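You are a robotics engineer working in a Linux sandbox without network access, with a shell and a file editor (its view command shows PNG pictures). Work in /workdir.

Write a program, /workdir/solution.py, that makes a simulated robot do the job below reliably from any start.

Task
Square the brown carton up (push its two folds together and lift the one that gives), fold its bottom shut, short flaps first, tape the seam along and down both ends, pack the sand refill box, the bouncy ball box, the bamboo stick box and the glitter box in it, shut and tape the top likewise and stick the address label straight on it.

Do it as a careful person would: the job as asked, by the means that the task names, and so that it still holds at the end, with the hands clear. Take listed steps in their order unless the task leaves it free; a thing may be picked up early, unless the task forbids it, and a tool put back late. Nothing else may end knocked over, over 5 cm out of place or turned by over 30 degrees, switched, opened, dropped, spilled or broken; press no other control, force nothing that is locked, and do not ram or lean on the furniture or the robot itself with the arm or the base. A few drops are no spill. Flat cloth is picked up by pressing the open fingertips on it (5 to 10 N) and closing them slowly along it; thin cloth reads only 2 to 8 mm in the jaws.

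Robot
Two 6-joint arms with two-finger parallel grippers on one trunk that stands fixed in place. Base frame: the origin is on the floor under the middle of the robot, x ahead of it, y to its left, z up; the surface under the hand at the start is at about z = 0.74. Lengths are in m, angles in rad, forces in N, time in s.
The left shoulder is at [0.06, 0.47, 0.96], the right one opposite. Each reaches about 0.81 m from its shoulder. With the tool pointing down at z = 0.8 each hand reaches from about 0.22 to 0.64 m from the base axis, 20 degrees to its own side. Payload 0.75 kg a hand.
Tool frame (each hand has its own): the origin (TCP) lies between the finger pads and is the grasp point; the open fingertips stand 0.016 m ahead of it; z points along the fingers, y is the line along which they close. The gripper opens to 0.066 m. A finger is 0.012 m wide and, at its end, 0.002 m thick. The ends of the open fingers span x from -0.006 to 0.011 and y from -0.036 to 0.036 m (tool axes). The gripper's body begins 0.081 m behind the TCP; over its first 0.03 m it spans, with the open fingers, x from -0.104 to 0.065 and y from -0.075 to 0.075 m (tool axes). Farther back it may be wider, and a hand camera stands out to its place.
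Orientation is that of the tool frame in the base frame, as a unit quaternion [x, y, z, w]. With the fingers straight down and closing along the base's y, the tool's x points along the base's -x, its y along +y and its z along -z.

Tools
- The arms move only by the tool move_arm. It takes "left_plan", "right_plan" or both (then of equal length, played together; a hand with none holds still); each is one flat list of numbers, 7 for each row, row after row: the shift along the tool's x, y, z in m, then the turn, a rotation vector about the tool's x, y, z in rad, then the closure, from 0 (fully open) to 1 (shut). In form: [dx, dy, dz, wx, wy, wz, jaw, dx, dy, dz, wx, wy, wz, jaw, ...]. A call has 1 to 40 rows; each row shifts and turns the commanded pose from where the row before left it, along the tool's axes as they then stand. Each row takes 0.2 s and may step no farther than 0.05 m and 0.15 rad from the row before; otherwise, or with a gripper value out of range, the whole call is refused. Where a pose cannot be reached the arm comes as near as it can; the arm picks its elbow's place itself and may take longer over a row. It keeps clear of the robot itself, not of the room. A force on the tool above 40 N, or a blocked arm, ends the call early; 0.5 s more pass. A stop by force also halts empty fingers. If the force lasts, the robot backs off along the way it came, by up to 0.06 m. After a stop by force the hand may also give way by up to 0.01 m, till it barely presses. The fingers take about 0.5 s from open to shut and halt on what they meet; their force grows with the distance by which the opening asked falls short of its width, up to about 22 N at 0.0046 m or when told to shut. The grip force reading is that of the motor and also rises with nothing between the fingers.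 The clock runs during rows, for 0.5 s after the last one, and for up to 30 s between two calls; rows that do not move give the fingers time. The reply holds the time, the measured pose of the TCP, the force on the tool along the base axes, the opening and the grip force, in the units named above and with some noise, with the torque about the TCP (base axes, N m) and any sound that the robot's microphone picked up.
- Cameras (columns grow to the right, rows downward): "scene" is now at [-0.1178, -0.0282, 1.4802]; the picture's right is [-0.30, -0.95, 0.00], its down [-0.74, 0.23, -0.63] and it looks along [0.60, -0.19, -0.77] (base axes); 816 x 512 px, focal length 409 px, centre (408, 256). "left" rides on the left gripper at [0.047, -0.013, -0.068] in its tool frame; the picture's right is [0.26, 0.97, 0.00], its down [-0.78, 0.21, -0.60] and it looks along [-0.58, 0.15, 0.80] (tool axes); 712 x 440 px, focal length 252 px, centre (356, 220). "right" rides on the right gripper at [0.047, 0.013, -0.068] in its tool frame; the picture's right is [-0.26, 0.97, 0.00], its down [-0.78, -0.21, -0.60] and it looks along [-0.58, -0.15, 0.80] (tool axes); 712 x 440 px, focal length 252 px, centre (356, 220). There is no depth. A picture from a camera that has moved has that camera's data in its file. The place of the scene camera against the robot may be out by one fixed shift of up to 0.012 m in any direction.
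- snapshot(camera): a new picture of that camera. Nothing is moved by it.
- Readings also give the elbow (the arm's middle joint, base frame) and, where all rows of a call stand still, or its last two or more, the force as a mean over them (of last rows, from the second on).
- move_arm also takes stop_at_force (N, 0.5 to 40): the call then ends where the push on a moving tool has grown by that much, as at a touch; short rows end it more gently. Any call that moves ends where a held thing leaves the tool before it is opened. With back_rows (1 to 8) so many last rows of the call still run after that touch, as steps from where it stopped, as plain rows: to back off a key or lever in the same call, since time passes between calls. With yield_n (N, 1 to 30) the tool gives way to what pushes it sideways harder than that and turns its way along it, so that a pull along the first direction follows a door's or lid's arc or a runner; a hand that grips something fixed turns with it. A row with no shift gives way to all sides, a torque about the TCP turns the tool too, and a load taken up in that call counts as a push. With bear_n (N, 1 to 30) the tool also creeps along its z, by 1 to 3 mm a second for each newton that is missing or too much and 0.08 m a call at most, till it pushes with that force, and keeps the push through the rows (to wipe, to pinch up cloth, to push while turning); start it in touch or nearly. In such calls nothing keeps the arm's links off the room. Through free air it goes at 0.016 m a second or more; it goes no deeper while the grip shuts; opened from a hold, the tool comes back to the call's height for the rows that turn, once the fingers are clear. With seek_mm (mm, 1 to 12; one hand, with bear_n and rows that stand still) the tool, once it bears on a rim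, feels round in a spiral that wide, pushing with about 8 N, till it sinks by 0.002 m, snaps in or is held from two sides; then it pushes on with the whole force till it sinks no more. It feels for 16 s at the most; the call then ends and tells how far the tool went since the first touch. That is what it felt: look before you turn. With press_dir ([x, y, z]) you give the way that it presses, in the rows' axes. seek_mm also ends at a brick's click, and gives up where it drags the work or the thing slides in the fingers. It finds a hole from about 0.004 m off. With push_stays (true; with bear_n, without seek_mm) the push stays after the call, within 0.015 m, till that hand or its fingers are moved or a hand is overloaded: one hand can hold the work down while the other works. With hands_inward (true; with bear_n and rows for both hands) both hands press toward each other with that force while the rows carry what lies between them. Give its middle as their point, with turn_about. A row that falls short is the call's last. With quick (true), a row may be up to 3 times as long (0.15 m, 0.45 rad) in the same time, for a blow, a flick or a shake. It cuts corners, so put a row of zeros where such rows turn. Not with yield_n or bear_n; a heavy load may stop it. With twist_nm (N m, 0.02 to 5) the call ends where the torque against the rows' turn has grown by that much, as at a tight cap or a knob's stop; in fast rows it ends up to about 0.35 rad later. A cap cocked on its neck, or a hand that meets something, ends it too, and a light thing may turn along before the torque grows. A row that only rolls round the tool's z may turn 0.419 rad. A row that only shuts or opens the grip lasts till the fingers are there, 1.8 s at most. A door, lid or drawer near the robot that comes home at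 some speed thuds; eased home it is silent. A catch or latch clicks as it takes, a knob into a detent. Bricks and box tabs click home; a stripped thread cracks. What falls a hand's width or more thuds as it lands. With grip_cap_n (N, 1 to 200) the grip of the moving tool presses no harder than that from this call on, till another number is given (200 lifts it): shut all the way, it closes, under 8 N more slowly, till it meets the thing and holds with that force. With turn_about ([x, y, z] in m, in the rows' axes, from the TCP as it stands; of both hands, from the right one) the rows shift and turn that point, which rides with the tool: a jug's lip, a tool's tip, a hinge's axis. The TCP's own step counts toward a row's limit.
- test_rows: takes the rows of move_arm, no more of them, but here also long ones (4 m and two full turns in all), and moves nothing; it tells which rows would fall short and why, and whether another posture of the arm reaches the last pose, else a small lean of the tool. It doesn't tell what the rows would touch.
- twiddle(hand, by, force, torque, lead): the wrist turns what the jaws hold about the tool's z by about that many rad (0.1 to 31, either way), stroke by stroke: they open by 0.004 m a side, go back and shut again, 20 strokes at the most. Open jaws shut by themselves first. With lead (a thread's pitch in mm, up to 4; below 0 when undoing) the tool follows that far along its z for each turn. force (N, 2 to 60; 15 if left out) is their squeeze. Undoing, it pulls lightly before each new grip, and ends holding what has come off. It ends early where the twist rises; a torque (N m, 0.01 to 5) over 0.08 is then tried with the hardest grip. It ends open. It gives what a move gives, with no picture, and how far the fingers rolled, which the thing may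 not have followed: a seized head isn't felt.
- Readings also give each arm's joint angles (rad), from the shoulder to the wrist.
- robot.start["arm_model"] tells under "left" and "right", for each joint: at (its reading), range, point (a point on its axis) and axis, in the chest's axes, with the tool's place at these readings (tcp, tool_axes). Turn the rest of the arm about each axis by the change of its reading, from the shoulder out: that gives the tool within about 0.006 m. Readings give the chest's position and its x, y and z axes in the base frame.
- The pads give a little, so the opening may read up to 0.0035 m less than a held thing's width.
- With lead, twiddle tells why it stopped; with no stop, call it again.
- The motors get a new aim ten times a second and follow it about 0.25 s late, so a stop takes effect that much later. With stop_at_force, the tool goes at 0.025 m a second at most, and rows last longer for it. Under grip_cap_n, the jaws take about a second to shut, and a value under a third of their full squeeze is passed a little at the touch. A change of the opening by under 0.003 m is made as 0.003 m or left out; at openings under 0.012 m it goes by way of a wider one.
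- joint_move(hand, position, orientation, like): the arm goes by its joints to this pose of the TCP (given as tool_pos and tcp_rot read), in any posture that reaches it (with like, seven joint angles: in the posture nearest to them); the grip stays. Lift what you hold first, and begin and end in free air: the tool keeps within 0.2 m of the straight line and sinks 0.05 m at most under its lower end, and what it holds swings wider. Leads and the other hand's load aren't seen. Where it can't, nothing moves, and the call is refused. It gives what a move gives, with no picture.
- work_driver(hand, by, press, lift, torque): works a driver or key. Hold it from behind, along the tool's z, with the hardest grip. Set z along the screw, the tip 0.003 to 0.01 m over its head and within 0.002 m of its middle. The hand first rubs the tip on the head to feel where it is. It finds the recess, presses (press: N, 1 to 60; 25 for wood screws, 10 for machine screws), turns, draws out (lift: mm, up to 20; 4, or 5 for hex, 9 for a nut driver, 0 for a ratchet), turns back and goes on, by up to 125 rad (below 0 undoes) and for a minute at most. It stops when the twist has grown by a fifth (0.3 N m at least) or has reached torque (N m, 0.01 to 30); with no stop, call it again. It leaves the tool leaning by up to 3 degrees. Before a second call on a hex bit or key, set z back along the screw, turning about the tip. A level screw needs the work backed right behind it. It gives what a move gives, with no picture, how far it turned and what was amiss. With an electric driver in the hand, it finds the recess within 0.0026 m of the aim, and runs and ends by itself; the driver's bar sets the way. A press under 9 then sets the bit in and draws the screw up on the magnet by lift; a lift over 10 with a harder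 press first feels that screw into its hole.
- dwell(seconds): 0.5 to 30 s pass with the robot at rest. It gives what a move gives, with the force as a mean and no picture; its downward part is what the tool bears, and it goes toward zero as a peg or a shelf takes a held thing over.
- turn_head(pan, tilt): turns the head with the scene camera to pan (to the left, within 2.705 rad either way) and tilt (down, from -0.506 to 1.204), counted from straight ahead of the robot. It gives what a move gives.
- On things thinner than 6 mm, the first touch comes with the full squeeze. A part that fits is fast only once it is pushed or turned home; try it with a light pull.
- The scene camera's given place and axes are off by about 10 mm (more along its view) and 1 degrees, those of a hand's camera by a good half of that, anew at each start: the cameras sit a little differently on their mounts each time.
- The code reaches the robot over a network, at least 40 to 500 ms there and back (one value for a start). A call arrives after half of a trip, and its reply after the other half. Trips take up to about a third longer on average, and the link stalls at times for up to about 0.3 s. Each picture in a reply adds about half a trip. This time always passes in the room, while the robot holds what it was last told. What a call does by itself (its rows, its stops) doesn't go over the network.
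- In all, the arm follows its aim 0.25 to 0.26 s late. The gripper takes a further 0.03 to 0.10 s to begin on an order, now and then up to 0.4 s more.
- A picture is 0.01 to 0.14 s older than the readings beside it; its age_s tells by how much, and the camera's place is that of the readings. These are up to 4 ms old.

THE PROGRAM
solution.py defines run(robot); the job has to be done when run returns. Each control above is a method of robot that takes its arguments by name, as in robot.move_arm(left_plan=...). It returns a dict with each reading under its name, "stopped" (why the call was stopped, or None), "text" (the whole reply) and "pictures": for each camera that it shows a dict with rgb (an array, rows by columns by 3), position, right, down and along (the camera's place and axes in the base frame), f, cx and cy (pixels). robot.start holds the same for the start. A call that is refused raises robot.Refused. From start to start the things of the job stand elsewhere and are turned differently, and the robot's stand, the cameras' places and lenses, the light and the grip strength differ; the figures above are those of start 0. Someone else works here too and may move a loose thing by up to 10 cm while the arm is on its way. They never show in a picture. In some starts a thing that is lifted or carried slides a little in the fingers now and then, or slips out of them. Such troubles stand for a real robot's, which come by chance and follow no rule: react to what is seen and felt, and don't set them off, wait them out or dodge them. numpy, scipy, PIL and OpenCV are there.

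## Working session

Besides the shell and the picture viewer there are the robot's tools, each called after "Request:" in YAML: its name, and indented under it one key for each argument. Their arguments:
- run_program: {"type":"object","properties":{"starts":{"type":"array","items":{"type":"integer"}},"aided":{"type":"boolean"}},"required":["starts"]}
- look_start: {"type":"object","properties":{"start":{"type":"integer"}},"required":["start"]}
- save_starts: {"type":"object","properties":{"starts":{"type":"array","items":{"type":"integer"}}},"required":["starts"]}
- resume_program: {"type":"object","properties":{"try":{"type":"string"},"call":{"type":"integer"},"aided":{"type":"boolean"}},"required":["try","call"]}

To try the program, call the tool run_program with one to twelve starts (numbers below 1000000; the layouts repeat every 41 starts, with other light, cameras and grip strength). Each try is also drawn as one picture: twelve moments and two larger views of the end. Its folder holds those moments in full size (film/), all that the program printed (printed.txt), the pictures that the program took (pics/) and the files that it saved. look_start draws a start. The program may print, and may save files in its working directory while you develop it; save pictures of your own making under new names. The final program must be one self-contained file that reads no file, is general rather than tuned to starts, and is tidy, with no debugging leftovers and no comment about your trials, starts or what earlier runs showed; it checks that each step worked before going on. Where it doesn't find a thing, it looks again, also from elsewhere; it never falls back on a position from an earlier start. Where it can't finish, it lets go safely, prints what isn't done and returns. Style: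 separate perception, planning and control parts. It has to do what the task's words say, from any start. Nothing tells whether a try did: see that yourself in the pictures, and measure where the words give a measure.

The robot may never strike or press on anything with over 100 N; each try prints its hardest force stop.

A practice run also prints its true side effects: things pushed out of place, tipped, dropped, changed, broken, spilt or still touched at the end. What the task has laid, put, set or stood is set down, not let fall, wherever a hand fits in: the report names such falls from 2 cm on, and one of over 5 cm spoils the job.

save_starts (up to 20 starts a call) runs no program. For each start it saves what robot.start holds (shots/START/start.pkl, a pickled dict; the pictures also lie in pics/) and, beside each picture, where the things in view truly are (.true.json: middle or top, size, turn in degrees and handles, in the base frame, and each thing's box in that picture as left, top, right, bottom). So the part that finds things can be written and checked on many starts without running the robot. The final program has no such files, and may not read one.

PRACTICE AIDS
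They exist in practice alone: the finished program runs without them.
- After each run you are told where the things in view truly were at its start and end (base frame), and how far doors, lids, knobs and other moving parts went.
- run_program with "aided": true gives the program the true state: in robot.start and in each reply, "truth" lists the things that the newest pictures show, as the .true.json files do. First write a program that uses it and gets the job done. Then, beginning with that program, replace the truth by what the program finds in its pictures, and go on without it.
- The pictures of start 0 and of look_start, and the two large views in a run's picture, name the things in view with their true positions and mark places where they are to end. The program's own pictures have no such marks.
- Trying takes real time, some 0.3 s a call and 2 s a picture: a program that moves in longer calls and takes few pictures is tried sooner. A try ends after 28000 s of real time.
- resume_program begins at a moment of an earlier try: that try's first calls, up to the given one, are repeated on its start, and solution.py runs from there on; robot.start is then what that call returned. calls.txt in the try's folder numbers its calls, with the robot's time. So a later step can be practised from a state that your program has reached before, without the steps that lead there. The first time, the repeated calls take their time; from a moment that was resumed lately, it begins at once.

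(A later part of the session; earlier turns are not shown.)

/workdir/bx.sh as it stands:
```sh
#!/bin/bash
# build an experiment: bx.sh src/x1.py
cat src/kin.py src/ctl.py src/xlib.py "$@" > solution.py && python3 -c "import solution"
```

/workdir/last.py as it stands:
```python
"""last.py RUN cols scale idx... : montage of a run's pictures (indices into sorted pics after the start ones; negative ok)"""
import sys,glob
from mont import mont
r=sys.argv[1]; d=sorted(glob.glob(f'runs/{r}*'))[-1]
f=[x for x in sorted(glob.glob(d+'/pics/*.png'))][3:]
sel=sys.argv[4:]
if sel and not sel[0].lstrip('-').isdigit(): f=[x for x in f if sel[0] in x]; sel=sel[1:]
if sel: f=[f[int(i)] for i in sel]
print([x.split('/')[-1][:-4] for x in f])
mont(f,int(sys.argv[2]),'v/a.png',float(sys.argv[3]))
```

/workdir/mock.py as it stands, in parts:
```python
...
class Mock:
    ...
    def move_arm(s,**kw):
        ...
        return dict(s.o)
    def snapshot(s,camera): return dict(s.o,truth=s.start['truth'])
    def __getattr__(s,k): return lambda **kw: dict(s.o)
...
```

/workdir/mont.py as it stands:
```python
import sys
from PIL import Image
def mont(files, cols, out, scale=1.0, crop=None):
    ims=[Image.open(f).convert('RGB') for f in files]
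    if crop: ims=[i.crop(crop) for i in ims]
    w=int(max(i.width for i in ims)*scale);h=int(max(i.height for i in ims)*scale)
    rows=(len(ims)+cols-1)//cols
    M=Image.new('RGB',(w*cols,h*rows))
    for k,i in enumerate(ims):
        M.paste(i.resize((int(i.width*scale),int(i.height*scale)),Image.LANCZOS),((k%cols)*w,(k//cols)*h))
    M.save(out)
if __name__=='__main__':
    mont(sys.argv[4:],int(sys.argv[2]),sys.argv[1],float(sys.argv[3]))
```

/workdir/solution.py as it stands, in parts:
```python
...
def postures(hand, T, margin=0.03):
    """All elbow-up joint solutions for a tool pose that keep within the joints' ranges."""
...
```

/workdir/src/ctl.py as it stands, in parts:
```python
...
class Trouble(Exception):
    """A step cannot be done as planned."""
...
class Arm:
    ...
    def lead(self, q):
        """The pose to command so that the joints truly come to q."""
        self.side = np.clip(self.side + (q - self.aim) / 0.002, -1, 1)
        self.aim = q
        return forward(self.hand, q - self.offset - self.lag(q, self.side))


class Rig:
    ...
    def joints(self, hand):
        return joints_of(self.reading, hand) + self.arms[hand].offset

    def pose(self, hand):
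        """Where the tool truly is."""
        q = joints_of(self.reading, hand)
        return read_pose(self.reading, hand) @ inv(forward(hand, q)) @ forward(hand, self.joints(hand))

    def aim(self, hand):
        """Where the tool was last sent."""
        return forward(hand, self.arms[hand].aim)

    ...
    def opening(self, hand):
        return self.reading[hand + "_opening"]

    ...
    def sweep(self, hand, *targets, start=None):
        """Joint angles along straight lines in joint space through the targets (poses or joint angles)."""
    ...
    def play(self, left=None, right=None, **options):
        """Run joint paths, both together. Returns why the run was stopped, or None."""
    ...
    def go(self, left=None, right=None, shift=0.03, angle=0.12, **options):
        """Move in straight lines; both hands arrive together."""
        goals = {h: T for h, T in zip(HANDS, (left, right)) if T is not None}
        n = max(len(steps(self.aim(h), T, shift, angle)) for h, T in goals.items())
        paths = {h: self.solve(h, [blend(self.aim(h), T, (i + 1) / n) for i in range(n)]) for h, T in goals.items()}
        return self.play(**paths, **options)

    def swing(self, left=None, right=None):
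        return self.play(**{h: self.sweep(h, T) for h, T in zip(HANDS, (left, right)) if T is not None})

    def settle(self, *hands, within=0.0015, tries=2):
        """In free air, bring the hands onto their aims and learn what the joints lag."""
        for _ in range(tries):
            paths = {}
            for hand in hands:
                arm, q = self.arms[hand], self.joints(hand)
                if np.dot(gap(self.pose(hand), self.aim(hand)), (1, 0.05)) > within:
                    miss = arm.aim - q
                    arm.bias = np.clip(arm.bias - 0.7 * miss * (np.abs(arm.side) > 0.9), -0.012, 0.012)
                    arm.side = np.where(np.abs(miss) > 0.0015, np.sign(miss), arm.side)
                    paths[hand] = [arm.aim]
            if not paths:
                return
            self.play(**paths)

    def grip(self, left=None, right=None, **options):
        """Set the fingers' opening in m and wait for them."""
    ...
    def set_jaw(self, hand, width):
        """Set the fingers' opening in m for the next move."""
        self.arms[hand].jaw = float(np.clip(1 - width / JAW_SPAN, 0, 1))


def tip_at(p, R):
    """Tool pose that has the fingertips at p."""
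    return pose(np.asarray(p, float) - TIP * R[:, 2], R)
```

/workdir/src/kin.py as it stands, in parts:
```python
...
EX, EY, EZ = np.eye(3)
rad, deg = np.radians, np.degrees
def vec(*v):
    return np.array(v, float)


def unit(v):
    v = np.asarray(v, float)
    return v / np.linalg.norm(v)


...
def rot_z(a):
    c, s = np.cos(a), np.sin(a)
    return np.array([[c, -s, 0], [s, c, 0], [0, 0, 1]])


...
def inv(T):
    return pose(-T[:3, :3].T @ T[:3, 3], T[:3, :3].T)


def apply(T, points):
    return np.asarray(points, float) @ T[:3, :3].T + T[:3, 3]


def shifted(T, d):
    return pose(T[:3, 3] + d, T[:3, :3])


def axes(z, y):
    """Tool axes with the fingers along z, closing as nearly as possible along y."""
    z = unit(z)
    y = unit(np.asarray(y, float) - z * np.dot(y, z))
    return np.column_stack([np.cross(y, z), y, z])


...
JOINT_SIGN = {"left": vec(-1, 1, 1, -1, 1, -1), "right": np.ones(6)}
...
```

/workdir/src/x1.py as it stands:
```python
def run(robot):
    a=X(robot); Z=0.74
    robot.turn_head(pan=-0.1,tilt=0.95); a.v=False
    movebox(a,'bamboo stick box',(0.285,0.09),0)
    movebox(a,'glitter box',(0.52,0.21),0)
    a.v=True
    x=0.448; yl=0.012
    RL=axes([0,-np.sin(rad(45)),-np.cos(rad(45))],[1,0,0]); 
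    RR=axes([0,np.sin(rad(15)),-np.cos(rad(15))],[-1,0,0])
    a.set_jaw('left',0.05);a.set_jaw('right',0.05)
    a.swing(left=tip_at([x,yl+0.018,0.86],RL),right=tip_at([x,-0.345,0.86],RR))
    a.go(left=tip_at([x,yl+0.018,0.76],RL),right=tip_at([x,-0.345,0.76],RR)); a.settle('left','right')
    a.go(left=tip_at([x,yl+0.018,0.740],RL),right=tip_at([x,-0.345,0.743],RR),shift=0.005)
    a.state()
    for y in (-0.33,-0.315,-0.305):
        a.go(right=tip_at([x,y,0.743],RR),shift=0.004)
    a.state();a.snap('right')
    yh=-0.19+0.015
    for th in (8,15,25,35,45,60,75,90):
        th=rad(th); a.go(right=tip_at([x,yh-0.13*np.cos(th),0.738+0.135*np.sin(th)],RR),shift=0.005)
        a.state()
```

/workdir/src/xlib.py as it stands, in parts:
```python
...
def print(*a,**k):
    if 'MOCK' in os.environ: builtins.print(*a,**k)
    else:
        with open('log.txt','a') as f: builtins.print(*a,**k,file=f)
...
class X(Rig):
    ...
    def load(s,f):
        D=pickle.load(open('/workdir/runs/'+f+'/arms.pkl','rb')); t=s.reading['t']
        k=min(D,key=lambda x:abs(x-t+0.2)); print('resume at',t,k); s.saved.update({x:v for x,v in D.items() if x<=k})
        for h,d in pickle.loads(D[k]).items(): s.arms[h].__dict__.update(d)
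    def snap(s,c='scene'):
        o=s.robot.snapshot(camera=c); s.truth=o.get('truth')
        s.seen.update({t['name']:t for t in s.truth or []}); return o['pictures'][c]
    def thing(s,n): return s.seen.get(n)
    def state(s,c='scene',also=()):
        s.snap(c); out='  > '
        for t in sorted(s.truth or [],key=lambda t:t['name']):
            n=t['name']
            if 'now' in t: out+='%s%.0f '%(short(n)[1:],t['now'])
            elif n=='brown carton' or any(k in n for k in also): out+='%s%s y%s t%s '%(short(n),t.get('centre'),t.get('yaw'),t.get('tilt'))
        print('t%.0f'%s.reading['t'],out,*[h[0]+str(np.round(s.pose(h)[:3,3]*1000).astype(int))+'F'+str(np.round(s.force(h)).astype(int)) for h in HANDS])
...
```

```bash
cd /workdir && cat runs/014*/log.txt | cut -c1-170
```

```text
resume at 80.3 80.2
t80   > C[0.46, -0.067, 0.747] y-101.0 t3 Bt-1 Bw174 Fb0 Ft1 Lb-0 Lt-1 Lw6 Rw6  l[479  38 758]F[ 9 -7  2] r[ 455 -319  772]F[ 0 -3  3]
t82   > C[0.465, -0.061, 0.748] y-102.0 t3 Bt-1 Bw175 Fb0 Ft1 Lb-0 Lt-1 Lw5 Rw5  l[487  44 758]F[-14  14   8] r[ 456 -313  775]F[-12  -8   2]
t83   > C[0.466, -0.06, 0.753] y-102.0 t6 Bt-1 Bw175 Fb0 Ft1 Lb-0 Lt-1 Lw5 Rw5  l[488  44 758]F[14 -7 -4] r[ 457 -310  790]F[-2 -4 -7]
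t84   > C[0.467, -0.059, 0.758] y-102.0 t9 Bt-1 Bw175 Fb1 Ft1 Lb-0 Lt-1 Lw5 Rw5  l[488  45 757]F[11 -4 -3] r[ 459 -306  809]F[-1 -5 -6]
t85   > C[0.468, -0.057, 0.767] y-102.0 t14 Bt-1 Bw175 Fb1 Ft1 Lb-0 Lt-1 Lw5 Rb0 Rw5  l[489  47 757]F[11 -2 -2] r[ 460 -299  837]F[-2 -7 -6]
t87   > C[0.472, -0.052, 0.775] y-101.0 t19 Bt-1 Bw175 Fb1 Ft1 Lb-0 Lt-1 Lw5 Rb0 Rw5  l[491  50 756]F[12  2  3] r[ 469 -286  865]F[ -3 -15  -2]
t88   > C[0.473, -0.064, 0.753] y-101.0 t5 Bb-1 Bt-1 Bw118 Fb1 Lb-0 Lt-1 Lw62 Rb0 Rw62  l[494  45 762]F[ 2  4 12] r[ 470 -243  882]F[-12  -8   0]
t90   > C[0.474, -0.067, 0.753] y-101.0 t6 Bt-1 Bw100 Fb1 Lb-0 Lt-1 Lw80 Rb0 Rt1 Rw80  l[494  44 765]F[ 2  2 12] r[ 477 -208  894]F[-14  -8   0]
t91   > C[0.476, -0.067, 0.756] y-99.0 t7 Bt-1 Bw92 Fb1 Lb-0 Lt-1 Lw88 Rb0 Rt1 Rw88  l[494  44 765]F[ 1  2 13] r[ 480 -185  895]F[-12  -8  -1]
t92   > C[0.48, -0.067, 0.763] y-97.0 t8 Bb-1 Bt-1 Bw87 Fb1 Lb-0 Lt-1 Lw93 Rb0 Rt1 Rw93  l[494  44 765]F[ 2  3 14] r[ 484 -168  894]F[-12  -9   2]
t94   > C[0.482, -0.066, 0.766] y-96.0 t10 Bb-1 Bt-1 Bw116 Fb1 Lb-0 Lt-1 Lw64 Rb0 Rw64  l[494  44 765]F[ 0  3 13] r[ 485 -222  895]F[12  6 -4]
t94   > C[0.482, -0.066, 0.767] y-96.0 t10 Bb-1 Bt-1 Bw116 Fb1 Lb-0 Lt-1 Lw64 Rb0 Rw64  l[494  44 765]F[ 0  3 13] r[ 485 -222  895]F[12  6 -4]
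t101   > C[0.48, -0.036, 0.803] y-90.0 t15 Bb-1 Bt-1 Bw118 Fb1 Lb-0 Lt-1 Lw62 Rb0 Rw62  l[480  73 825]F[12 -7 -9] r[ 484 -223  895]F[ 9  2 -4]
t101   > C[0.491, -0.035, 0.807] y-83.0 t29 Bb-1 Bt-1 Bw118 Fb1 Lb-0 Lt-1 Lw62 Rb0 Rw62  l[480  73 825]F[12 -7 -9] r[ 484 -223  895]F[ 9  2 -4]
```

```bash
cd /workdir && python3 last.py 012_start21 2 1.0 right 0 1 2 5
```

```text
['007_right', '011_right', '017_right', '038_right']
```

View /workdir/v/a.png

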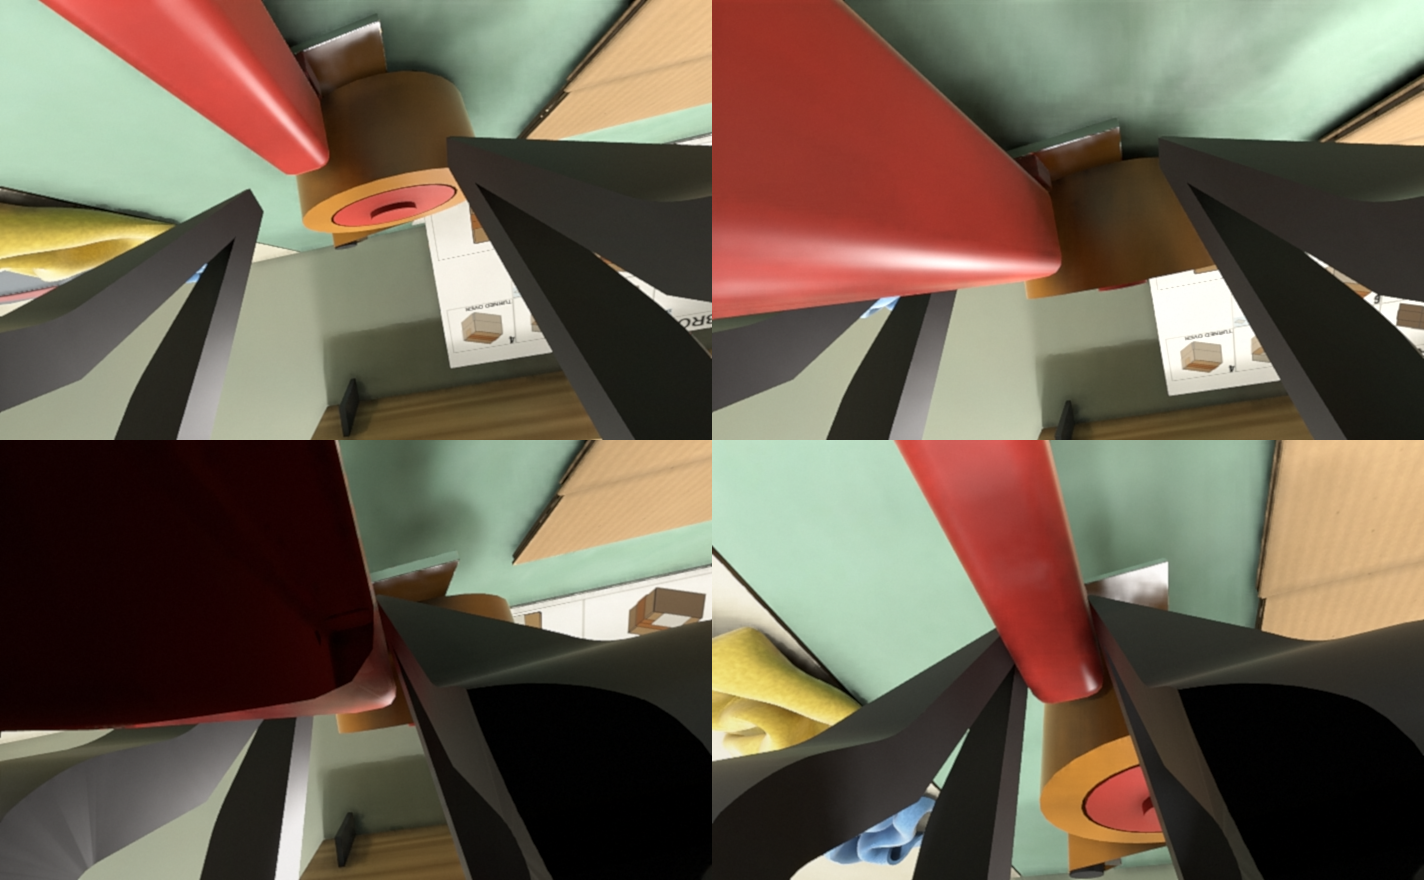

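```bash
cd /workdir && cat >> src/xlib.py <<'E'
def lean(t,side): return axes([0,side*np.sin(rad(t)),-np.cos(rad(t))],[0,1,0])
ROLLER=vec(0.235,-0.0335,0)
def gunframe(a):
    g=a.thing('red tape gun'); return pose(g['handles'][0],rot_z(rad(g['yaw'])))
def gungrasp(t=40,along=0.035): return pose([along,0,-0.006],axes([np.sin(rad(t)),0,-np.cos(rad(t))],[0,1,0]))
def takegun(a,H):
    T=gunframe(a)@H
    a.set_jaw('right',1); a.swing(right=shifted(T,[0,0,0.1])); a.go(right=shifted(T,[0,0,0.04])); a.settle('right')
    a.go(right=T); a.settle('right'); a.grip(right=0); a.go(right=shifted(T,[0,0,0.15]),shift=0.02); return T
def gunat(p,s,pitch,up=EZ):
    s=unit(s); c,n=np.cos(rad(pitch)),np.sin(rad(pitch)); x=-up*c-s*n; y=-s*c+up*n
    R=np.column_stack([x,y,np.cross(x,y)]); return pose(np.asarray(p,float)-R@ROLLER,R)
def gunerr(a,H):
    g=a.thing('red tape gun'); G=a.pose('right')@inv(H)
    return 'gun centre err',np.round(G[:3,:3].T@(g['centre']-apply(G,[0.0938,0.0169,0]))*1000),'handle',np.round(G[:3,:3].T@(g['handles'][0]-G[:3,3])*1000),'roller',np.round(apply(G,ROLLER)*1000)
E
cat > src/x5.py <<'E'
def run(robot):
    a=X(robot); H=gungrasp(); s=-EX; y=-0.22
    a.set_jaw('left',0); a.swing(left=tip_at([0.44,-0.02,0.80],lean(35,-1)))
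    T0=takegun(a,H); a.snap(); print(*gunerr(a,H))
    def G(x,z,p): return gunat([x,y,z],s,p)@H
    def show(): a.state(also=['tape']); print(*gunerr(a,H),a.opening('right'),[k for k in a.reading if 'sound' in k], a.reading['text'][-200:] if 'sound' in a.reading['text'] or 'heard' in a.reading['text'] else '')
    a.swing(right=G(0.53,0.85,40)); a.go(left=tip_at([0.44,-0.02,0.738],lean(35,-1)),right=G(0.53,0.79,40)); a.settle('right'); show()
    for z in (0.77,0.762,0.754): a.go(right=G(0.53,z,40),shift=0.005); show()
    for x in (0.50,0.46,0.42): a.go(right=G(x,0.754,40),shift=0.01); show()
    a.snap('left')
    a.go(right=G(0.40,0.80,40),shift=0.01); show(); a.snap('left')
    a.go(right=G(0.36,0.82,20),shift=0.01); show(); a.snap('left')
    a.go(right=G(0.36,0.82,-10),shift=0.01); show(); a.snap('left')
    a.go(right=G(0.36,0.80,-40),shift=0.01); show(); a.snap('left')
    print([t['name'] for t in a.truth])
E
./bx.sh src/x5.py && timeout 100 python3 mock.py 12 2>&1| tail -3
```

```text
!! JUMP right call 10 row 6 [-0.06 -0.07  2.53 -1.42 -0.12  1.26] [-0.06 -0.13  2.51 -2.18 -0.15  2.02]
!! JUMP right call 16 row 0 [ 0.36  0.12  2.27 -1.43 -0.66 -3.04] [0.36 0.13 2.27 1.73 0.61 0.09]
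mock t 42 calls 24
```

```bash
cd /workdir && python3 - <<'E'
from solution import *
import builtins; print=builtins.print
H=gungrasp()
for az in (180,160,200):
  s=vec(np.cos(rad(az)),np.sin(rad(az)),0)
  for y in (-0.22,-0.12):
    print(az,y)
    for x,z,p in ((0.53,0.754,40),(0.42,0.754,40),(0.36,0.82,20),(0.36,0.82,-10),(0.36,0.80,-40)):
        print('  ',x,p,[q.round(2) for q in postures('right',gunat([x,y,z],s,p)@H)])
E
```

```text
180 -0.22
   0.53 40 [array([0.35, 0.14, 2.26, 1.82, 0.64, 0.02])]
   0.42 40 [array([ 0.53, -0.13,  2.62,  2.15,  0.57, -0.2 ]), array([ 0.53, -0.13,  2.62, -1.  , -0.57,  2.94])]
   0.36 20 [array([ 0.44, -0.3 ,  2.29,  1.06,  0.76,  1.17]), array([ 0.44, -0.3 ,  2.29, -2.08, -0.76, -1.97])]
   0.36 -10 [array([0.26, 0.21, 1.71, 0.94, 1.27, 1.59]), array([ 0.26,  0.21,  1.71, -2.2 , -1.27, -1.55])]
   0.36 -40 [array([0.19, 0.82, 1.05, 0.99, 1.67, 1.98]), array([ 0.19,  0.82,  1.05, -2.15, -1.67, -1.16])]
180 -0.12
   0.53 40 [array([0.62, 0.26, 2.08, 2.02, 0.44, 0.01])]
   0.42 40 [array([ 0.86,  0.05,  2.39,  2.63,  0.39, -0.46]), array([ 0.86,  0.05,  2.39, -0.51, -0.39,  2.68])]
   0.36 20 [array([ 0.75, -0.11,  2.11,  1.  ,  0.51,  1.41]), array([ 0.75, -0.11,  2.11, -2.14, -0.51, -1.73])]
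   0.36 -10 [array([0.48, 0.33, 1.54, 0.94, 1.13, 1.77]), array([ 0.48,  0.33,  1.54, -2.2 , -1.13, -1.37])]
   0.36 -40 [array([0.36, 0.95, 0.8 , 1.04, 1.59, 2.17]), array([ 0.36,  0.95,  0.8 , -2.1 , -1.59, -0.97])]
160 -0.22
   0.53 40 [array([ 0.62,  0.14,  2.27,  2.85,  0.33, -0.61]), array([ 0.62,  0.14,  2.27, -0.29, -0.33,  2.54])]
   0.42 40 [array([ 0.91, -0.07,  2.55, -2.73,  0.42, -1.12]), array([ 0.91, -0.07,  2.55,  0.41, -0.42,  2.03])]
   0.36 20 [array([ 0.68, -0.36,  2.35,  0.72,  0.32,  1.85]), array([ 0.68, -0.36,  2.35, -2.43, -0.32, -1.3 ])]
   0.36 -10 [array([0.24, 0.03, 1.95, 1.  , 0.98, 1.72]), array([ 0.24,  0.03,  1.95, -2.14, -0.98, -1.42])]
   0.36 -40 [array([0.07, 0.57, 1.52, 1.08, 1.38, 1.91]), array([ 0.07,  0.57,  1.52, -2.06, -1.38, -1.24])]
160 -0.12
   0.53 40 [array([ 0.84,  0.3 ,  2.  , -2.71,  0.24, -1.2 ]), array([ 0.84,  0.3 ,  2.  ,  0.44, -0.24,  1.94])]
   0.42 40 [array([ 1.11,  0.15,  2.25, -2.24,  0.43, -1.49]), array([ 1.11,  0.15,  2.25,  0.9 , -0.43,  1.65])]
   0.36 20 [array([ 0.94, -0.12,  2.12, -0.  ,  0.22,  2.7 ])]
   0.36 -10 [array([0.5 , 0.14, 1.81, 0.97, 0.8 , 1.93]), array([ 0.5 ,  0.14,  1.81, -2.17, -0.8 , -1.21])]
   0.36 -40 [array([0.27, 0.63, 1.43, 1.15, 1.24, 2.03]), array([ 0.27,  0.63,  1.43, -1.99, -1.24, -1.12])]
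200 -0.22
   0.53 40 [array([0.14, 0.26, 2.08, 1.35, 1.03, 0.11])]
   0.42 40 [array([ 0.2 , -0.02,  2.49,  1.48,  0.96, -0.03])]
   0.36 20 [array([ 0.3 , -0.15,  2.15,  1.02,  1.14,  0.9 ]), array([ 0.3 , -0.15,  2.15, -2.12, -1.14, -2.25])]
   0.36 -10 [array([0.32, 0.39, 1.45, 0.87, 1.54, 1.48]), array([ 0.32,  0.39,  1.45, -2.27, -1.54, -1.66])]
   0.36 -40 []
200 -0.12
   0.53 40 [array([0.41, 0.32, 1.97, 1.48, 0.84, 0.2 ]), array([ 0.41,  0.32,  1.97, -1.66, -0.84, -2.94])]
   0.42 40 [array([0.56, 0.08, 2.35, 1.73, 0.73, 0.  ])]
   0.36 20 [array([ 0.59, -0.01,  2.  ,  1.05,  0.92,  1.07]), array([ 0.59, -0.01,  2.  , -2.09, -0.92, -2.07])]
   0.36 -10 [array([0.51, 0.53, 1.22, 0.89, 1.45, 1.67]), array([ 0.51,  0.53,  1.22, -2.25, -1.45, -1.47])]
   0.36 -40 []
```

```bash
cd /workdir && python3 - <<'E'
s=open('src/ctl.py').read()
s=s.replace('''    def settle(self''','''    def jump(self, hand, q):
        """Let the robot take the arm by its joints to q, also into another posture."""
        arm = self.arms[hand]
        before, T = (arm.aim, arm.side), arm.lead(q)
        like = np.insert((q - arm.offset) * JOINT_SIGN[hand], 2, 0.0)
        try:
            self.reading = self.robot.joint_move(hand=hand, position=T[:3, 3].tolist(), like=like.tolist(),
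                                                 orientation=Rotation.from_matrix(T[:3, :3]).as_quat().tolist())
        except self.robot.Refused as why:
            arm.aim, arm.side = before
            raise Trouble(f"the {hand} arm cannot change its posture: {why}")
        arm.command = T

    def settle(self''')
open('src/ctl.py','w').write(s)
m=open('mock.py').read()
m=m.replace("    def snapshot(","""    def joint_move(s,hand,position,orientation,like):
        s.T[hand]=S.pose(position,Rotation.from_quat(orientation).as_matrix()); s.q[hand]=np.delete(like,2)*S.JOINT_SIGN[hand]; s.t+=2
        return s.move_arm(**{hand+'_plan':[0]*6+[1-s.o[hand+'_opening']/0.066]})
    def snapshot(""")
open('mock.py','w').write(m)
E
sed -i "s/a.swing(right=G(0.53,0.85,40));/a.jump('right',postures('right',G(0.53,0.87,40))[0]); print(a.reading['text'],a.arms['right'].aim,a.joints('right'));/" src/x5.py
./bx.sh src/x5.py && timeout 100 python3 mock.py 12 2>&1| tail -3
```

```text
!! JUMP right call 10 row 5 [-0.06  0.    2.55 -0.81 -0.16  0.64] [-0.06 -0.07  2.53 -1.42 -0.12  1.26]
!! JUMP right call 10 row 6 [-0.06 -0.07  2.53 -1.42 -0.12  1.26] [-0.06 -0.13  2.51 -2.18 -0.15  2.02]
mock t 37 calls 24
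```

```bash
cd /workdir && sed -i 's/a.go(right=shifted(T,\[0,0,0.15\]),shift=0.02)/a.go(right=shifted(T,[0,0,0.08]),shift=0.02)/' src/xlib.py && ./bx.sh src/x5.py && timeout 100 python3 mock.py 12 2>&1| tail -3
```

```text
mock t 36 calls 24
```

Request:
run_program:
  starts: [12]
  aided: true

```text
start 12: the program crashed; ended at 13 s after 11 calls; force stops 0; side effects: order gun is still touched; picture: runs/015_start12/film.png
truly, at the start (base frame, m): brown carton middle [0.448, -0.09, 0.742], turned -90.0 degrees; sand refill box middle [0.334, 0.169, 0.758], turned -137.0 degrees; brown carton inside top [0.403, -0.09, 0.813], turned -90.0 degrees; bouncy ball box middle [0.451, 0.213, 0.757], turned 78.0 degrees; bamboo stick box middle [0.372, 0.082, 0.755], turned -92.0 degrees; glitter box middle [0.512, 0.047, 0.756], turned 73.0 degrees; address label middle [0.608, 0.13, 0.815], turned -90.0 degrees; brown carton back wall middle [0.448, -0.23, 0.751], turned to 178.0 degrees (shut 90.0, open 0.0); brown carton back bottom flap middle [0.362, -0.23, 0.751], turned to 0.0 degrees (shut 90.0, open 0.0); brown carton back top flap middle [0.534, -0.23, 0.751], turned to 0.0 degrees (shut 90.0, open 0.0); brown carton front bottom flap middle [0.362, -0.09, 0.742], turned to 0.0 degrees (shut 90.0, open 0.0); brown carton left wall middle [0.448, -0.06, 0.748], turned to 2.0 degrees (shut 90.0, open 0.0); brown carton left bottom flap middle [0.366, -0.06, 0.748], turned to 0.0 degrees (shut 90.0, open 0.0); brown carton front top flap middle [0.534, -0.09, 0.742], turned to 0.0 degrees (shut 90.0, open 0.0); brown carton left top flap middle [0.53, -0.06, 0.748], turned to 0.0 degrees (shut 90.0, open 0.0); red tape gun middle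 [0.472, -0.453, 0.769], turned 5.0 degrees
truly, at the end (base frame, m): brown carton middle [0.448, -0.09, 0.742], turned -90.0 degrees; sand refill box middle [0.334, 0.169, 0.758], turned -137.0 degrees; brown carton inside top [0.403, -0.09, 0.813], turned -90.0 degrees; bouncy ball box middle [0.451, 0.213, 0.757], turned 78.0 degrees; bamboo stick box middle [0.372, 0.082, 0.755], turned -92.0 degrees; glitter box middle [0.512, 0.047, 0.756], turned 73.0 degrees; address label middle [0.608, 0.13, 0.815], turned -90.0 degrees; brown carton left wall middle [0.448, -0.06, 0.748], turned to 2.0 degrees (shut 90.0, open 0.0); red tape gun middle [0.468, -0.451, 0.841], turned 8.0 degrees; brown carton left bottom flap middle [0.366, -0.06, 0.748], turned to 0.0 degrees (shut 90.0, open 0.0); brown carton left top flap middle [0.53, -0.06, 0.748], turned to 0.0 degrees (shut 90.0, open 0.0); brown carton front bottom flap middle [0.362, -0.09, 0.742], turned to 0.0 degrees (shut 90.0, open 0.0); brown carton front top flap middle [0.534, -0.09, 0.742], turned to 0.0 degrees (shut 90.0, open 0.0); brown carton back wall middle [0.448, -0.23, 0.751], turned to 178.0 degrees (shut 90.0, open 0.0); brown carton right wall middle [0.448, -0.26, 0.744], turned to 2.0 degrees (shut 90.0, open 0.0); brown carton back bottom flap middle [0.362, -0.23, 0.751], turned to 0.0 degrees (shut 90.0, open 0.0)
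truly, parts that move: brown carton back wall turns from 90 (shut) to 0 (open) degrees: 178 at the start, 178 to 178 on the way, 178 at the end; brown carton back bottom flap turns from 90 (shut) to 0 (open) degrees: 0 at the start, 0 to 0 on the way, 0 at the end; brown carton back top flap turns from 90 (shut) to 0 (open) degrees: 0 at the start, 0 to 0 on the way, 0 at the end; brown carton front bottom flap turns from 90 (shut) to 0 (open) degrees: 0 at the start, 0 to 0 on the way, 0 at the end; brown carton left wall turns from 90 (shut) to 0 (open) degrees: 2 at the start, 2 to 2 on the way, 2 at the end; brown carton left bottom flap turns from 90 (shut) to 0 (open) degrees: 0 at the start, 0 to 0 on the way, 0 at the end; brown carton front top flap turns from 90 (shut) to 0 (open) degrees: 0 at the start, 0 to 0 on the way, 0 at the end; brown carton left top flap turns from 90 (shut) to 0 (open) degrees: 0 at the start, 0 to 0 on the way, 0 at the end
Traceback (most recent call last):
  File "solution.py", line 307, in jump
    self.reading = self.robot.joint_move(hand=hand, position=T[:3, 3].tolist(), like=like.tolist(),
                   ~~~~~~~~~~~~~~~~~~~~~^^^^^^^^^^^^^^^^^^^^^^^^^^^^^^^^^^^^^^^^^^^^^^^^^^^^^^^^^^^
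Refused: it found no way there; nothing moved

During handling of the above exception, another exception occurred:

Traceback (most recent call last):
  File "solution.py", line 425, in run
    a.jump('right',postures('right',G(0.53,0.87,40))[0]); print(a.reading['text'],a.arms['right'].aim,a.joints('right')); a.go(left=tip_at([0.44,-0.02,0.738],lean(35,-1)),right=G(0.53,0.79,40)); a.settle('right'); show()
    ~~~~~~^^^^^^^^^^^^^^^^^^^^^^^^^^^^^^^^^^^^^^^^^^^^^^
  File "solution.py", line 311, in jump
    raise Trouble(f"the {hand} arm cannot change its posture: {why}")
<run_path>.Trouble: the right arm cannot change its posture: it found no way there; nothing moved
```

```bash
cd /workdir && cat runs/015*/log.txt | cut -c1-260 | sed 's/B[bt]-\?0 //g; s/[FLR][bt]-\?0 //g'; python3 last.py 015 3 0.75 scene 3 4 7 8 10 11
```

```text
gun centre err [-0.  3.  1.] handle [ 1. -3.  1.] roller [ 613. -493.  836.]
Traceback (most recent call last):
  File "/workdir/last.py", line 8, in <module>
    if sel: f=[f[int(i)] for i in sel]
               ~^^^^^^^^
IndexError: list index out of range
```

View /workdir/v/a.png

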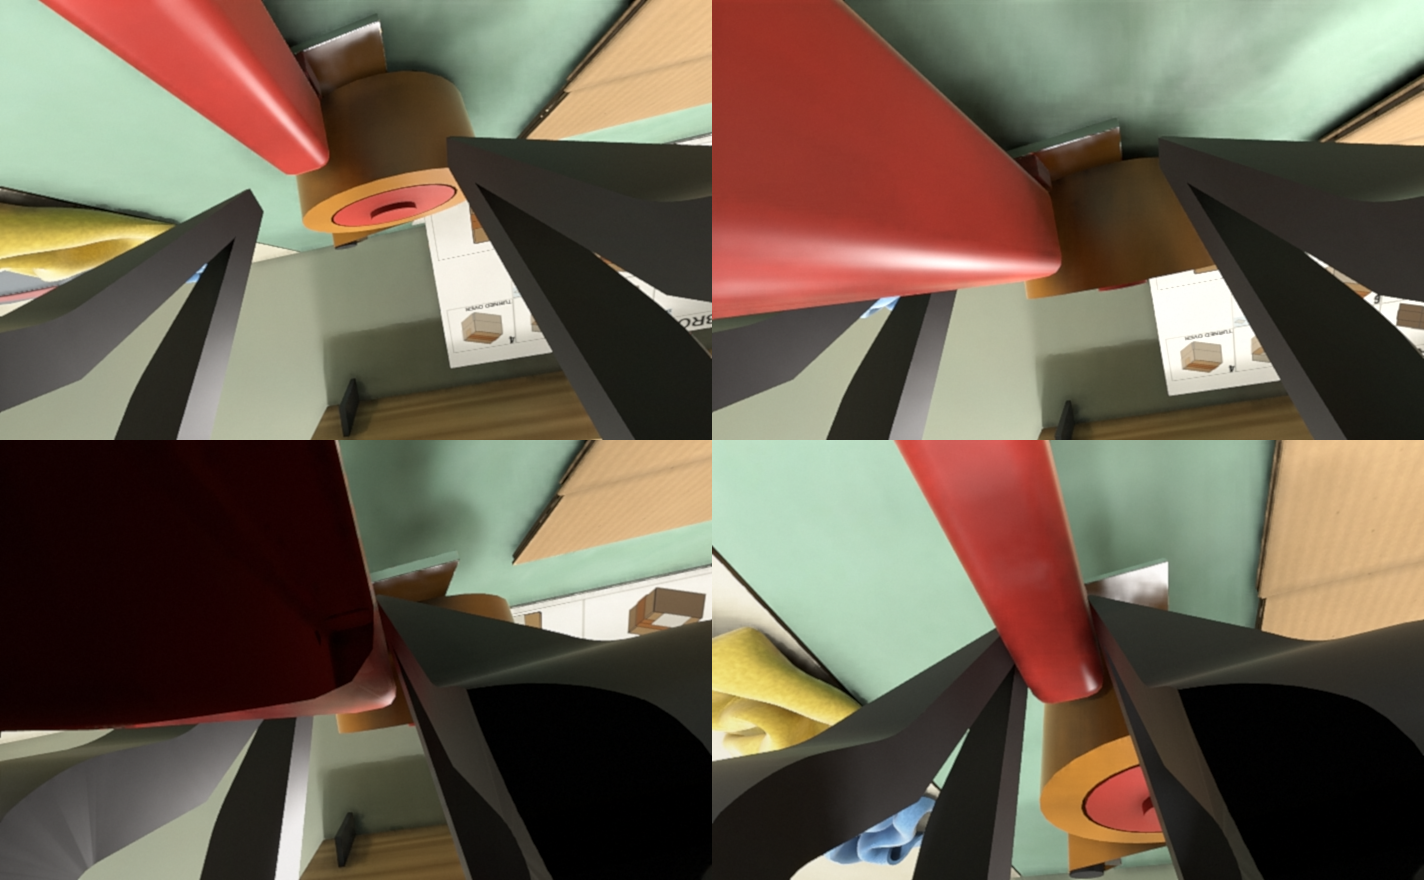

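```bash
cd /workdir && python3 - <<'E'
s=open('src/x5.py').read()
s=s.replace("a.jump('right',postures('right',G(0.53,0.87,40))[0]); print(a.reading['text'],a.arms['right'].aim,a.joints('right'));","q=a.arms['right'].aim.copy(); q[1:3]=-0.1,2.0; q[4]=0.6; a.play(right=a.sweep('right',q,postures('right',G(0.53,0.87,40))[0])); print(a.arms['right'].aim,a.joints('right'));")
open('src/x5.py','w').write(s)
E
./bx.sh src/x5.py && timeout 100 python3 mock.py 12 2>&1| tail -3
```

```text
mock t 38 calls 24
```

Request:
run_program:
  starts: [12]
  aided: true

```text
start 12: the program ran to its end; ended at 38 s after 41 calls; force stops 0; side effects: order carton left is still touched; order gun is still touched; picture: runs/016_start12/film.png
truly, at the start (base frame, m): brown carton middle [0.448, -0.09, 0.742], turned -90.0 degrees; sand refill box middle [0.334, 0.169, 0.758], turned -137.0 degrees; brown carton inside top [0.403, -0.09, 0.813], turned -90.0 degrees; bouncy ball box middle [0.451, 0.213, 0.757], turned 78.0 degrees; bamboo stick box middle [0.372, 0.082, 0.755], turned -92.0 degrees; glitter box middle [0.512, 0.047, 0.756], turned 73.0 degrees; address label middle [0.608, 0.13, 0.815], turned -90.0 degrees; brown carton back wall middle [0.448, -0.23, 0.751], turned to 178.0 degrees (shut 90.0, open 0.0); brown carton back bottom flap middle [0.362, -0.23, 0.751], turned to 0.0 degrees (shut 90.0, open 0.0); brown carton back top flap middle [0.534, -0.23, 0.751], turned to 0.0 degrees (shut 90.0, open 0.0); brown carton front bottom flap middle [0.362, -0.09, 0.742], turned to 0.0 degrees (shut 90.0, open 0.0); brown carton left wall middle [0.448, -0.06, 0.748], turned to 2.0 degrees (shut 90.0, open 0.0); brown carton left bottom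 flap middle [0.366, -0.06, 0.748], turned to 0.0 degrees (shut 90.0, open 0.0); brown carton front top flap middle [0.534, -0.09, 0.742], turned to 0.0 degrees (shut 90.0, open 0.0); brown carton left top flap middle [0.53, -0.06, 0.748], turned to 0.0 degrees (shut 90.0, open 0.0); red tape gun middle [0.472, -0.453, 0.769], turned 5.0 degrees
truly, at the end (base frame, m): brown carton middle [0.452, -0.095, 0.742], turned -90.0 degrees; sand refill box middle [0.334, 0.169, 0.758], turned -137.0 degrees; brown carton inside top [0.407, -0.095, 0.813], turned -90.0 degrees; bouncy ball box middle [0.451, 0.213, 0.757], turned 78.0 degrees; bamboo stick box middle [0.372, 0.082, 0.755], turned -92.0 degrees; glitter box middle [0.512, 0.047, 0.756], turned 73.0 degrees; address label middle [0.608, 0.13, 0.815], turned -90.0 degrees; brown carton left wall middle [0.452, -0.065, 0.748], turned to 2.0 degrees (shut 90.0, open 0.0); red tape gun middle [0.547, -0.563, 0.894], turned -45.0 degrees; brown carton left bottom flap middle [0.369, -0.065, 0.748], turned to 0.0 degrees (shut 90.0, open 0.0); brown carton left top flap middle [0.534, -0.065, 0.748], turned to 0.0 degrees (shut 90.0, open 0.0); brown carton front bottom flap middle [0.365, -0.095, 0.742], turned to 0.0 degrees (shut 90.0, open 0.0); brown carton front top flap middle [0.538, -0.096, 0.742], turned to 0.0 degrees (shut 90.0, open 0.0); brown carton back wall middle [0.451, -0.235, 0.751], turned to 178.0 degrees (shut 90.0, open 0.0); yellow face cloth middle [0.511, -0.725, 0.755], its own corners [[0.469, -0.723, 0.742], [0.468, -0.834, 0.745], [0.561, -0.834, 0.743], [0.6, -0.689, 0.743]], 47% lying open; brown carton back bottom flap middle [0.365, -0.235, 0.751], turned to 0.0 degrees (shut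 90.0, open 0.0)
truly, parts that move: brown carton back wall turns from 90 (shut) to 0 (open) degrees: 178 at the start, 178 to 178 on the way, 178 at the end; brown carton back bottom flap turns from 90 (shut) to 0 (open) degrees: 0 at the start, 0 to 0 on the way, 0 at the end; brown carton back top flap turns from 90 (shut) to 0 (open) degrees: 0 at the start, 0 to 0 on the way, 0 at the end; brown carton front bottom flap turns from 90 (shut) to 0 (open) degrees: 0 at the start, 0 to 0 on the way, 0 at the end; brown carton left wall turns from 90 (shut) to 0 (open) degrees: 2 at the start, 2 to 2 on the way, 2 at the end; brown carton left bottom flap turns from 90 (shut) to 0 (open) degrees: 0 at the start, 0 to 0 on the way, 0 at the end; brown carton front top flap turns from 90 (shut) to 0 (open) degrees: 0 at the start, 0 to 0 on the way, 0 at the end; brown carton left top flap turns from 90 (shut) to 0 (open) degrees: 0 at the start, 0 to 0 on the way, 0 at the end
```

```bash
cd /workdir && cat > lg.sh <<'E'
#!/bin/bash
cat runs/$1*/log.txt | sed 's/[BFLR][bt]-\?[01] //g; s/  */ /g' | cut -c1-${2:-200}
E
chmod +x lg.sh; ./lg.sh 016; python3 last.py 016 3 0.75 scene 3 4 7 8 10 11
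```

```text
gun centre err [-3. 2. 4.] handle [-2. -1. -2.] roller [ 615. -492. 838.]
[ 0.347 -0.103 2.091 1.258 0.655 0.713] [-0.077 0.031 2.409 -0.711 0.029 0.578]
t20 > C[0.451, -0.094, 0.742] y-90.0 t0 Bw178 Lw2 redtapegun[0.568, -0.536, 0.888] y2.0 t8 l[444 -16 764]F[-8 9 10] r[ 513 -557 882]F[ 9 -1 -9]
gun centre err [-3. 2. 2.] handle [-3. 0. -4.] roller [ 713. -586. 893.] 0.0216 [] 
t21 > C[0.451, -0.094, 0.742] y-90.0 t0 Bw178 Lw2 redtapegun[0.589, -0.559, 0.9] y1.0 t9 l[444 -16 764]F[-7 8 10] r[ 533 -578 892]F[-11 5 -2]
gun centre err [-2. 2. 2.] handle [-2. 0. -4.] roller [ 732. -612. 909.] 0.0216 [] 
t22 > C[0.451, -0.094, 0.742] y-90.0 t0 Bw178 Lw2 redtapegun[0.595, -0.564, 0.901] y1.0 t9 l[444 -16 765]F[-7 8 10] r[ 539 -584 893]F[-11 4 -3]
gun centre err [-2. 2. 3.] handle [-2. 0. -4.] roller [ 738. -618. 910.] 0.0216 [] 
t24 > C[0.451, -0.094, 0.742] y-90.0 t0 Bw178 Lw2 redtapegun[0.601, -0.57, 0.901] y1.0 t9 l[444 -16 765]F[-6 8 10] r[ 544 -589 893]F[-12 5 -2]
gun centre err [-2. 2. 2.] handle [-1. 0. -3.] roller [ 744. -623. 910.] 0.0216 [] 
t25 > C[0.451, -0.094, 0.742] y-90.0 t0 Bw178 Lw2 redtapegun[0.578, -0.584, 0.891] y2.0 t8 l[444 -16 765]F[-6 7 10] r[ 522 -605 885]F[14 -3 -9]
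gun centre err [-2. 2. 2.] handle [-2. 0. -4.] roller [ 722. -635. 896.] 0.0216 [] 
t27 > C[0.451, -0.095, 0.742] y-90.0 t0 Bw178 Lw2 redtapegun[0.554, -0.618, 0.896] y2.0 t8 l[444 -16 765]F[-5 7 10] r[ 497 -639 889]F[13 -6 -8]
gun centre err [-2. 2. 3.] handle [-1. 1. -4.] roller [ 698. -669. 900.] 0.0216 [] 
t29 > C[0.451, -0.095, 0.742] y-90.0 t0 Bw178 Lw2 redtapegun[0.531, -0.651, 0.902] y2.0 t8 l[445 -17 765]F[-4 6 10] r[ 474 -671 895]F[ 12 -6 -10]
gun centre err [-2. 2. 3.] handle [-1. -0. -3.] roller [ 674. -702. 906.] 0.0216 [] 
t31 > C[0.451, -0.095, 0.742] y-90.0 t0 Bw178 Lw2 redtapegun[0.484, -0.633, 0.9] y2.0 t8 l[445 -17 764]F[-4 5 10] r[ 427 -653 892]F[11 -6 -8]
gun centre err [-2. 2. 3.] handle [-1. -0. -3.] roller [ 628. -683. 904.] 0.0216 [] 
t33 > C[0.452, -0.095, 0.742] y-90.0 t0 Bw178 Lw2 redtapegun[0.478, -0.617, 0.899] y-14.0 t9 l[445 -17 764]F[-4 4 10] r[ 418 -622 890]F[11 -6 -5]
gun centre err [-2. 2. 3.] handle [-1. 1. -4.] roller [ 603. -704. 906.] 0.0216 [] 
t34 > C[0.452, -0.095, 0.742] y-90.0 t0 Bw178 Lw2 redtapegun[0.479, -0.616, 0.898] y-15.0 t8 l[445 -17 764]F[-4 3 10] r[ 419 -620 890]F[11 -8 -5]
gun centre err [-2. 2. 3.] handle [-1. 1. -3.] roller [ 603. -704. 905.] 0.0216 [] 
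t37 > C[0.452, -0.095, 0.742] y-90.0 t0 Bw178 Lw2 redtapegun[0.547, -0.562, 0.894] y-45.0 t9 l[445 -17 764]F[-4 3 10] r[ 494 -537 884]F[-12 -4 -1]
gun centre err [-3. 3. 2.] handle [-2. 1. -4.] roller [ 611. -701. 906.] 0.0216 [] 
['brown carton', 'sand refill box', 'brown carton inside', 'bouncy ball box', 'bamboo stick box', 'glitter box', 'address label', 'brown carton left wall', 'red tape gun', 'brown carton left bottom fl
['023_scene', '025_scene', '031_scene', '034_scene', '040_scene', '043_scene']
```

```bash
cd /workdir && head -14 runs/016*/calls.txt | tr '\n' ';'; cat > src/x6.py <<'E'
def run(robot):
    a=X(robot); a.load('016_start12'); H=gungrasp(); s=-EX; y=-0.22
    def G(x,z,p): return gunat([x,y,z],s,p)@H
    q=a.arms['right'].aim.copy(); print(q); q[1:3]=-0.1,2.0; q[4]=0.6
    P=a.sweep('right',q,postures('right',G(0.53,0.87,40))[0])
    for i in range(0,len(P),3):
        a.play(right=P[i:i+3]); print(a.arms['right'].aim,a.joints('right'),a.reading['stopped'],a.reading['text'].split('\n')[0][:300])
    print(a.reading['text'])
E
./bx.sh src/x6.py
```

```text
1 2.1 s move_arm;2 5.5 s move_arm;3 6.5 s move_arm;4 7.4 s move_arm;5 8.2 s move_arm;6 9.2 s move_arm;7 10.0 s move_arm;8 10.8 s move_arm;9 12.2 s move_arm;10 13.7 s move_arm;11 13.8 s snapshot;12 15.2 s move_arm;13 17.9 s move_arm;14 18.7 s move_arm;
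```

Request:
resume_program:
  try: "016_start12"
  call: 10

```text
start 12: the program ran to its end; ended at 23 s after 7 calls; force stops 0; side effects: order gun is still touched; picture: runs/017_start12/film.png
truly, at the start (base frame, m): brown carton middle [0.448, -0.09, 0.742], turned -90.0 degrees; sand refill box middle [0.334, 0.169, 0.758], turned -137.0 degrees; brown carton inside top [0.403, -0.09, 0.813], turned -90.0 degrees; bouncy ball box middle [0.451, 0.213, 0.757], turned 78.0 degrees; bamboo stick box middle [0.372, 0.082, 0.755], turned -92.0 degrees; glitter box middle [0.512, 0.047, 0.756], turned 73.0 degrees; address label middle [0.608, 0.13, 0.815], turned -90.0 degrees; brown carton back wall middle [0.448, -0.23, 0.751], turned to 178.0 degrees (shut 90.0, open 0.0); brown carton back bottom flap middle [0.362, -0.23, 0.751], turned to 0.0 degrees (shut 90.0, open 0.0); brown carton back top flap middle [0.534, -0.23, 0.751], turned to 0.0 degrees (shut 90.0, open 0.0); brown carton front bottom flap middle [0.362, -0.09, 0.742], turned to 0.0 degrees (shut 90.0, open 0.0); brown carton left wall middle [0.448, -0.06, 0.748], turned to 2.0 degrees (shut 90.0, open 0.0); brown carton left bottom flap middle [0.366, -0.06, 0.748], turned to 0.0 degrees (shut 90.0, open 0.0); brown carton front top flap middle [0.534, -0.09, 0.742], turned to 0.0 degrees (shut 90.0, open 0.0); brown carton left top flap middle [0.53, -0.06, 0.748], turned to 0.0 degrees (shut 90.0, open 0.0); red tape gun middle [0.472, -0.453, 0.769], turned 5.0 degrees
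truly, at the end (base frame, m): brown carton middle [0.448, -0.09, 0.742], turned -90.0 degrees; sand refill box middle [0.334, 0.169, 0.758], turned -137.0 degrees; brown carton inside top [0.403, -0.09, 0.813], turned -90.0 degrees; bouncy ball box middle [0.451, 0.213, 0.757], turned 78.0 degrees; bamboo stick box middle [0.372, 0.082, 0.755], turned -92.0 degrees; glitter box middle [0.512, 0.047, 0.756], turned 73.0 degrees; address label middle [0.608, 0.13, 0.815], turned -90.0 degrees; brown carton left wall middle [0.448, -0.06, 0.748], turned to 2.0 degrees (shut 90.0, open 0.0); red tape gun middle [0.442, -0.216, 0.987], turned 1.0 degrees; brown carton left bottom flap middle [0.366, -0.06, 0.748], turned to 0.0 degrees (shut 90.0, open 0.0); brown carton left top flap middle [0.53, -0.06, 0.748], turned to 0.0 degrees (shut 90.0, open 0.0); brown carton front bottom flap middle [0.362, -0.09, 0.742], turned to 0.0 degrees (shut 90.0, open 0.0); brown carton front top flap middle [0.534, -0.09, 0.742], turned to 0.0 degrees (shut 90.0, open 0.0); brown carton back wall middle [0.448, -0.23, 0.751], turned to 178.0 degrees (shut 90.0, open 0.0); brown carton back bottom flap middle [0.362, -0.23, 0.751], turned to 0.0 degrees (shut 90.0, open 0.0); label feeder middle [0.634, 0.13, 0.777], turned -90.0 degrees
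truly, parts that move: brown carton back wall turns from 90 (shut) to 0 (open) degrees: 178 at the start, 178 to 178 on the way, 178 at the end; brown carton back bottom flap turns from 90 (shut) to 0 (open) degrees: 0 at the start, 0 to 0 on the way, 0 at the end; brown carton back top flap turns from 90 (shut) to 0 (open) degrees: 0 at the start, 0 to 0 on the way, 0 at the end; brown carton front bottom flap turns from 90 (shut) to 0 (open) degrees: 0 at the start, 0 to 0 on the way, 0 at the end; brown carton left wall turns from 90 (shut) to 0 (open) degrees: 2 at the start, 2 to 2 on the way, 2 at the end; brown carton left bottom flap turns from 90 (shut) to 0 (open) degrees: 0 at the start, 0 to 0 on the way, 0 at the end; brown carton front top flap turns from 90 (shut) to 0 (open) degrees: 0 at the start, 0 to 0 on the way, 0 at the end; brown carton left top flap turns from 90 (shut) to 0 (open) degrees: 0 at the start, 0 to 0 on the way, 0 at the end
```

```bash
cd /workdir && ./lg.sh 017 400
```

```text
resume at 13.7 13.7
[-0.071 0.061 2.558 -0.545 -0.197 0.415]
[-0.071 -0.02 2.279 -0.545 0.202 0.415] [-0.077 0.03 2.412 -0.693 0.02 0.561] None t: 15.1
[-0.071 -0.1 2. -0.545 0.6 0.415] [-0.098 -0.11 2.159 -0.442 0.448 0.332] None t: 16.5
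[ 0.013 -0.101 2.018 -0.185 0.611 0.475] [ 0.007 -0.108 2.168 -0.009 0.488 0.318] None t: 17.7
[ 0.096 -0.101 2.036 0.176 0.622 0.534] [ 0.094 -0.117 2.19 0.403 0.528 0.315] None t: 18.9
[ 0.18 -0.102 2.054 0.537 0.633 0.594] [ 0.188 -0.124 2.211 0.788 0.575 0.343] None t: 20.2
[ 0.264 -0.102 2.073 0.897 0.644 0.653] [ 0.279 -0.133 2.229 1.127 0.633 0.419] None t: 21.4
[ 0.347 -0.103 2.091 1.258 0.655 0.713] [ 0.365 -0.133 2.241 1.467 0.688 0.489] None t: 22.6
t: 22.6
left_tool_pos: [0.4368, -0.0126, 0.8053]
left_tcp_rot: [0.007, 0.958, -0.287, 0.009]
left_force: [-3.3, 3.4, 3.0]
left_wrist_torque: [0.04, 0.04, -0.06]
left_opening: 0.0
left_grasp_force: 23.8
left_joint angles: [0.784, 0.846, 0.0, 1.218, 0.606, 0.73, 0.379]
left_elbow: [0.2468, 0.2841, 1.1139]
right_tool_pos: [0.3876, -0.2078, 1.0142]
right_tcp_rot: [0.475, 0.716, 0.504, -0.085]
right_force: [11.2, 4.4, -4.9]
right_wrist_torque: [-0.21, 0.12, -0.22]
right_opening: 0.0216
right_grasp_force: 31.5
right_joint angles: [0.379, -0.133, 0.0, 2.248, 1.436, 0.668, 0.485]
right_elbow: [0.0782, -0.4629, 1.265]
right joints allow a turn about the tool's z of: [2.443, -3.491]
chest position: [0.0001, 0.0, 0.9599]
chest axes: [[1.0, 0.0, -0.0001], [0.0, 1.0, 0.0], [0.0001, 0.0, 1.0]]
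head pan, tilt: [-0.089, 0.84]
```

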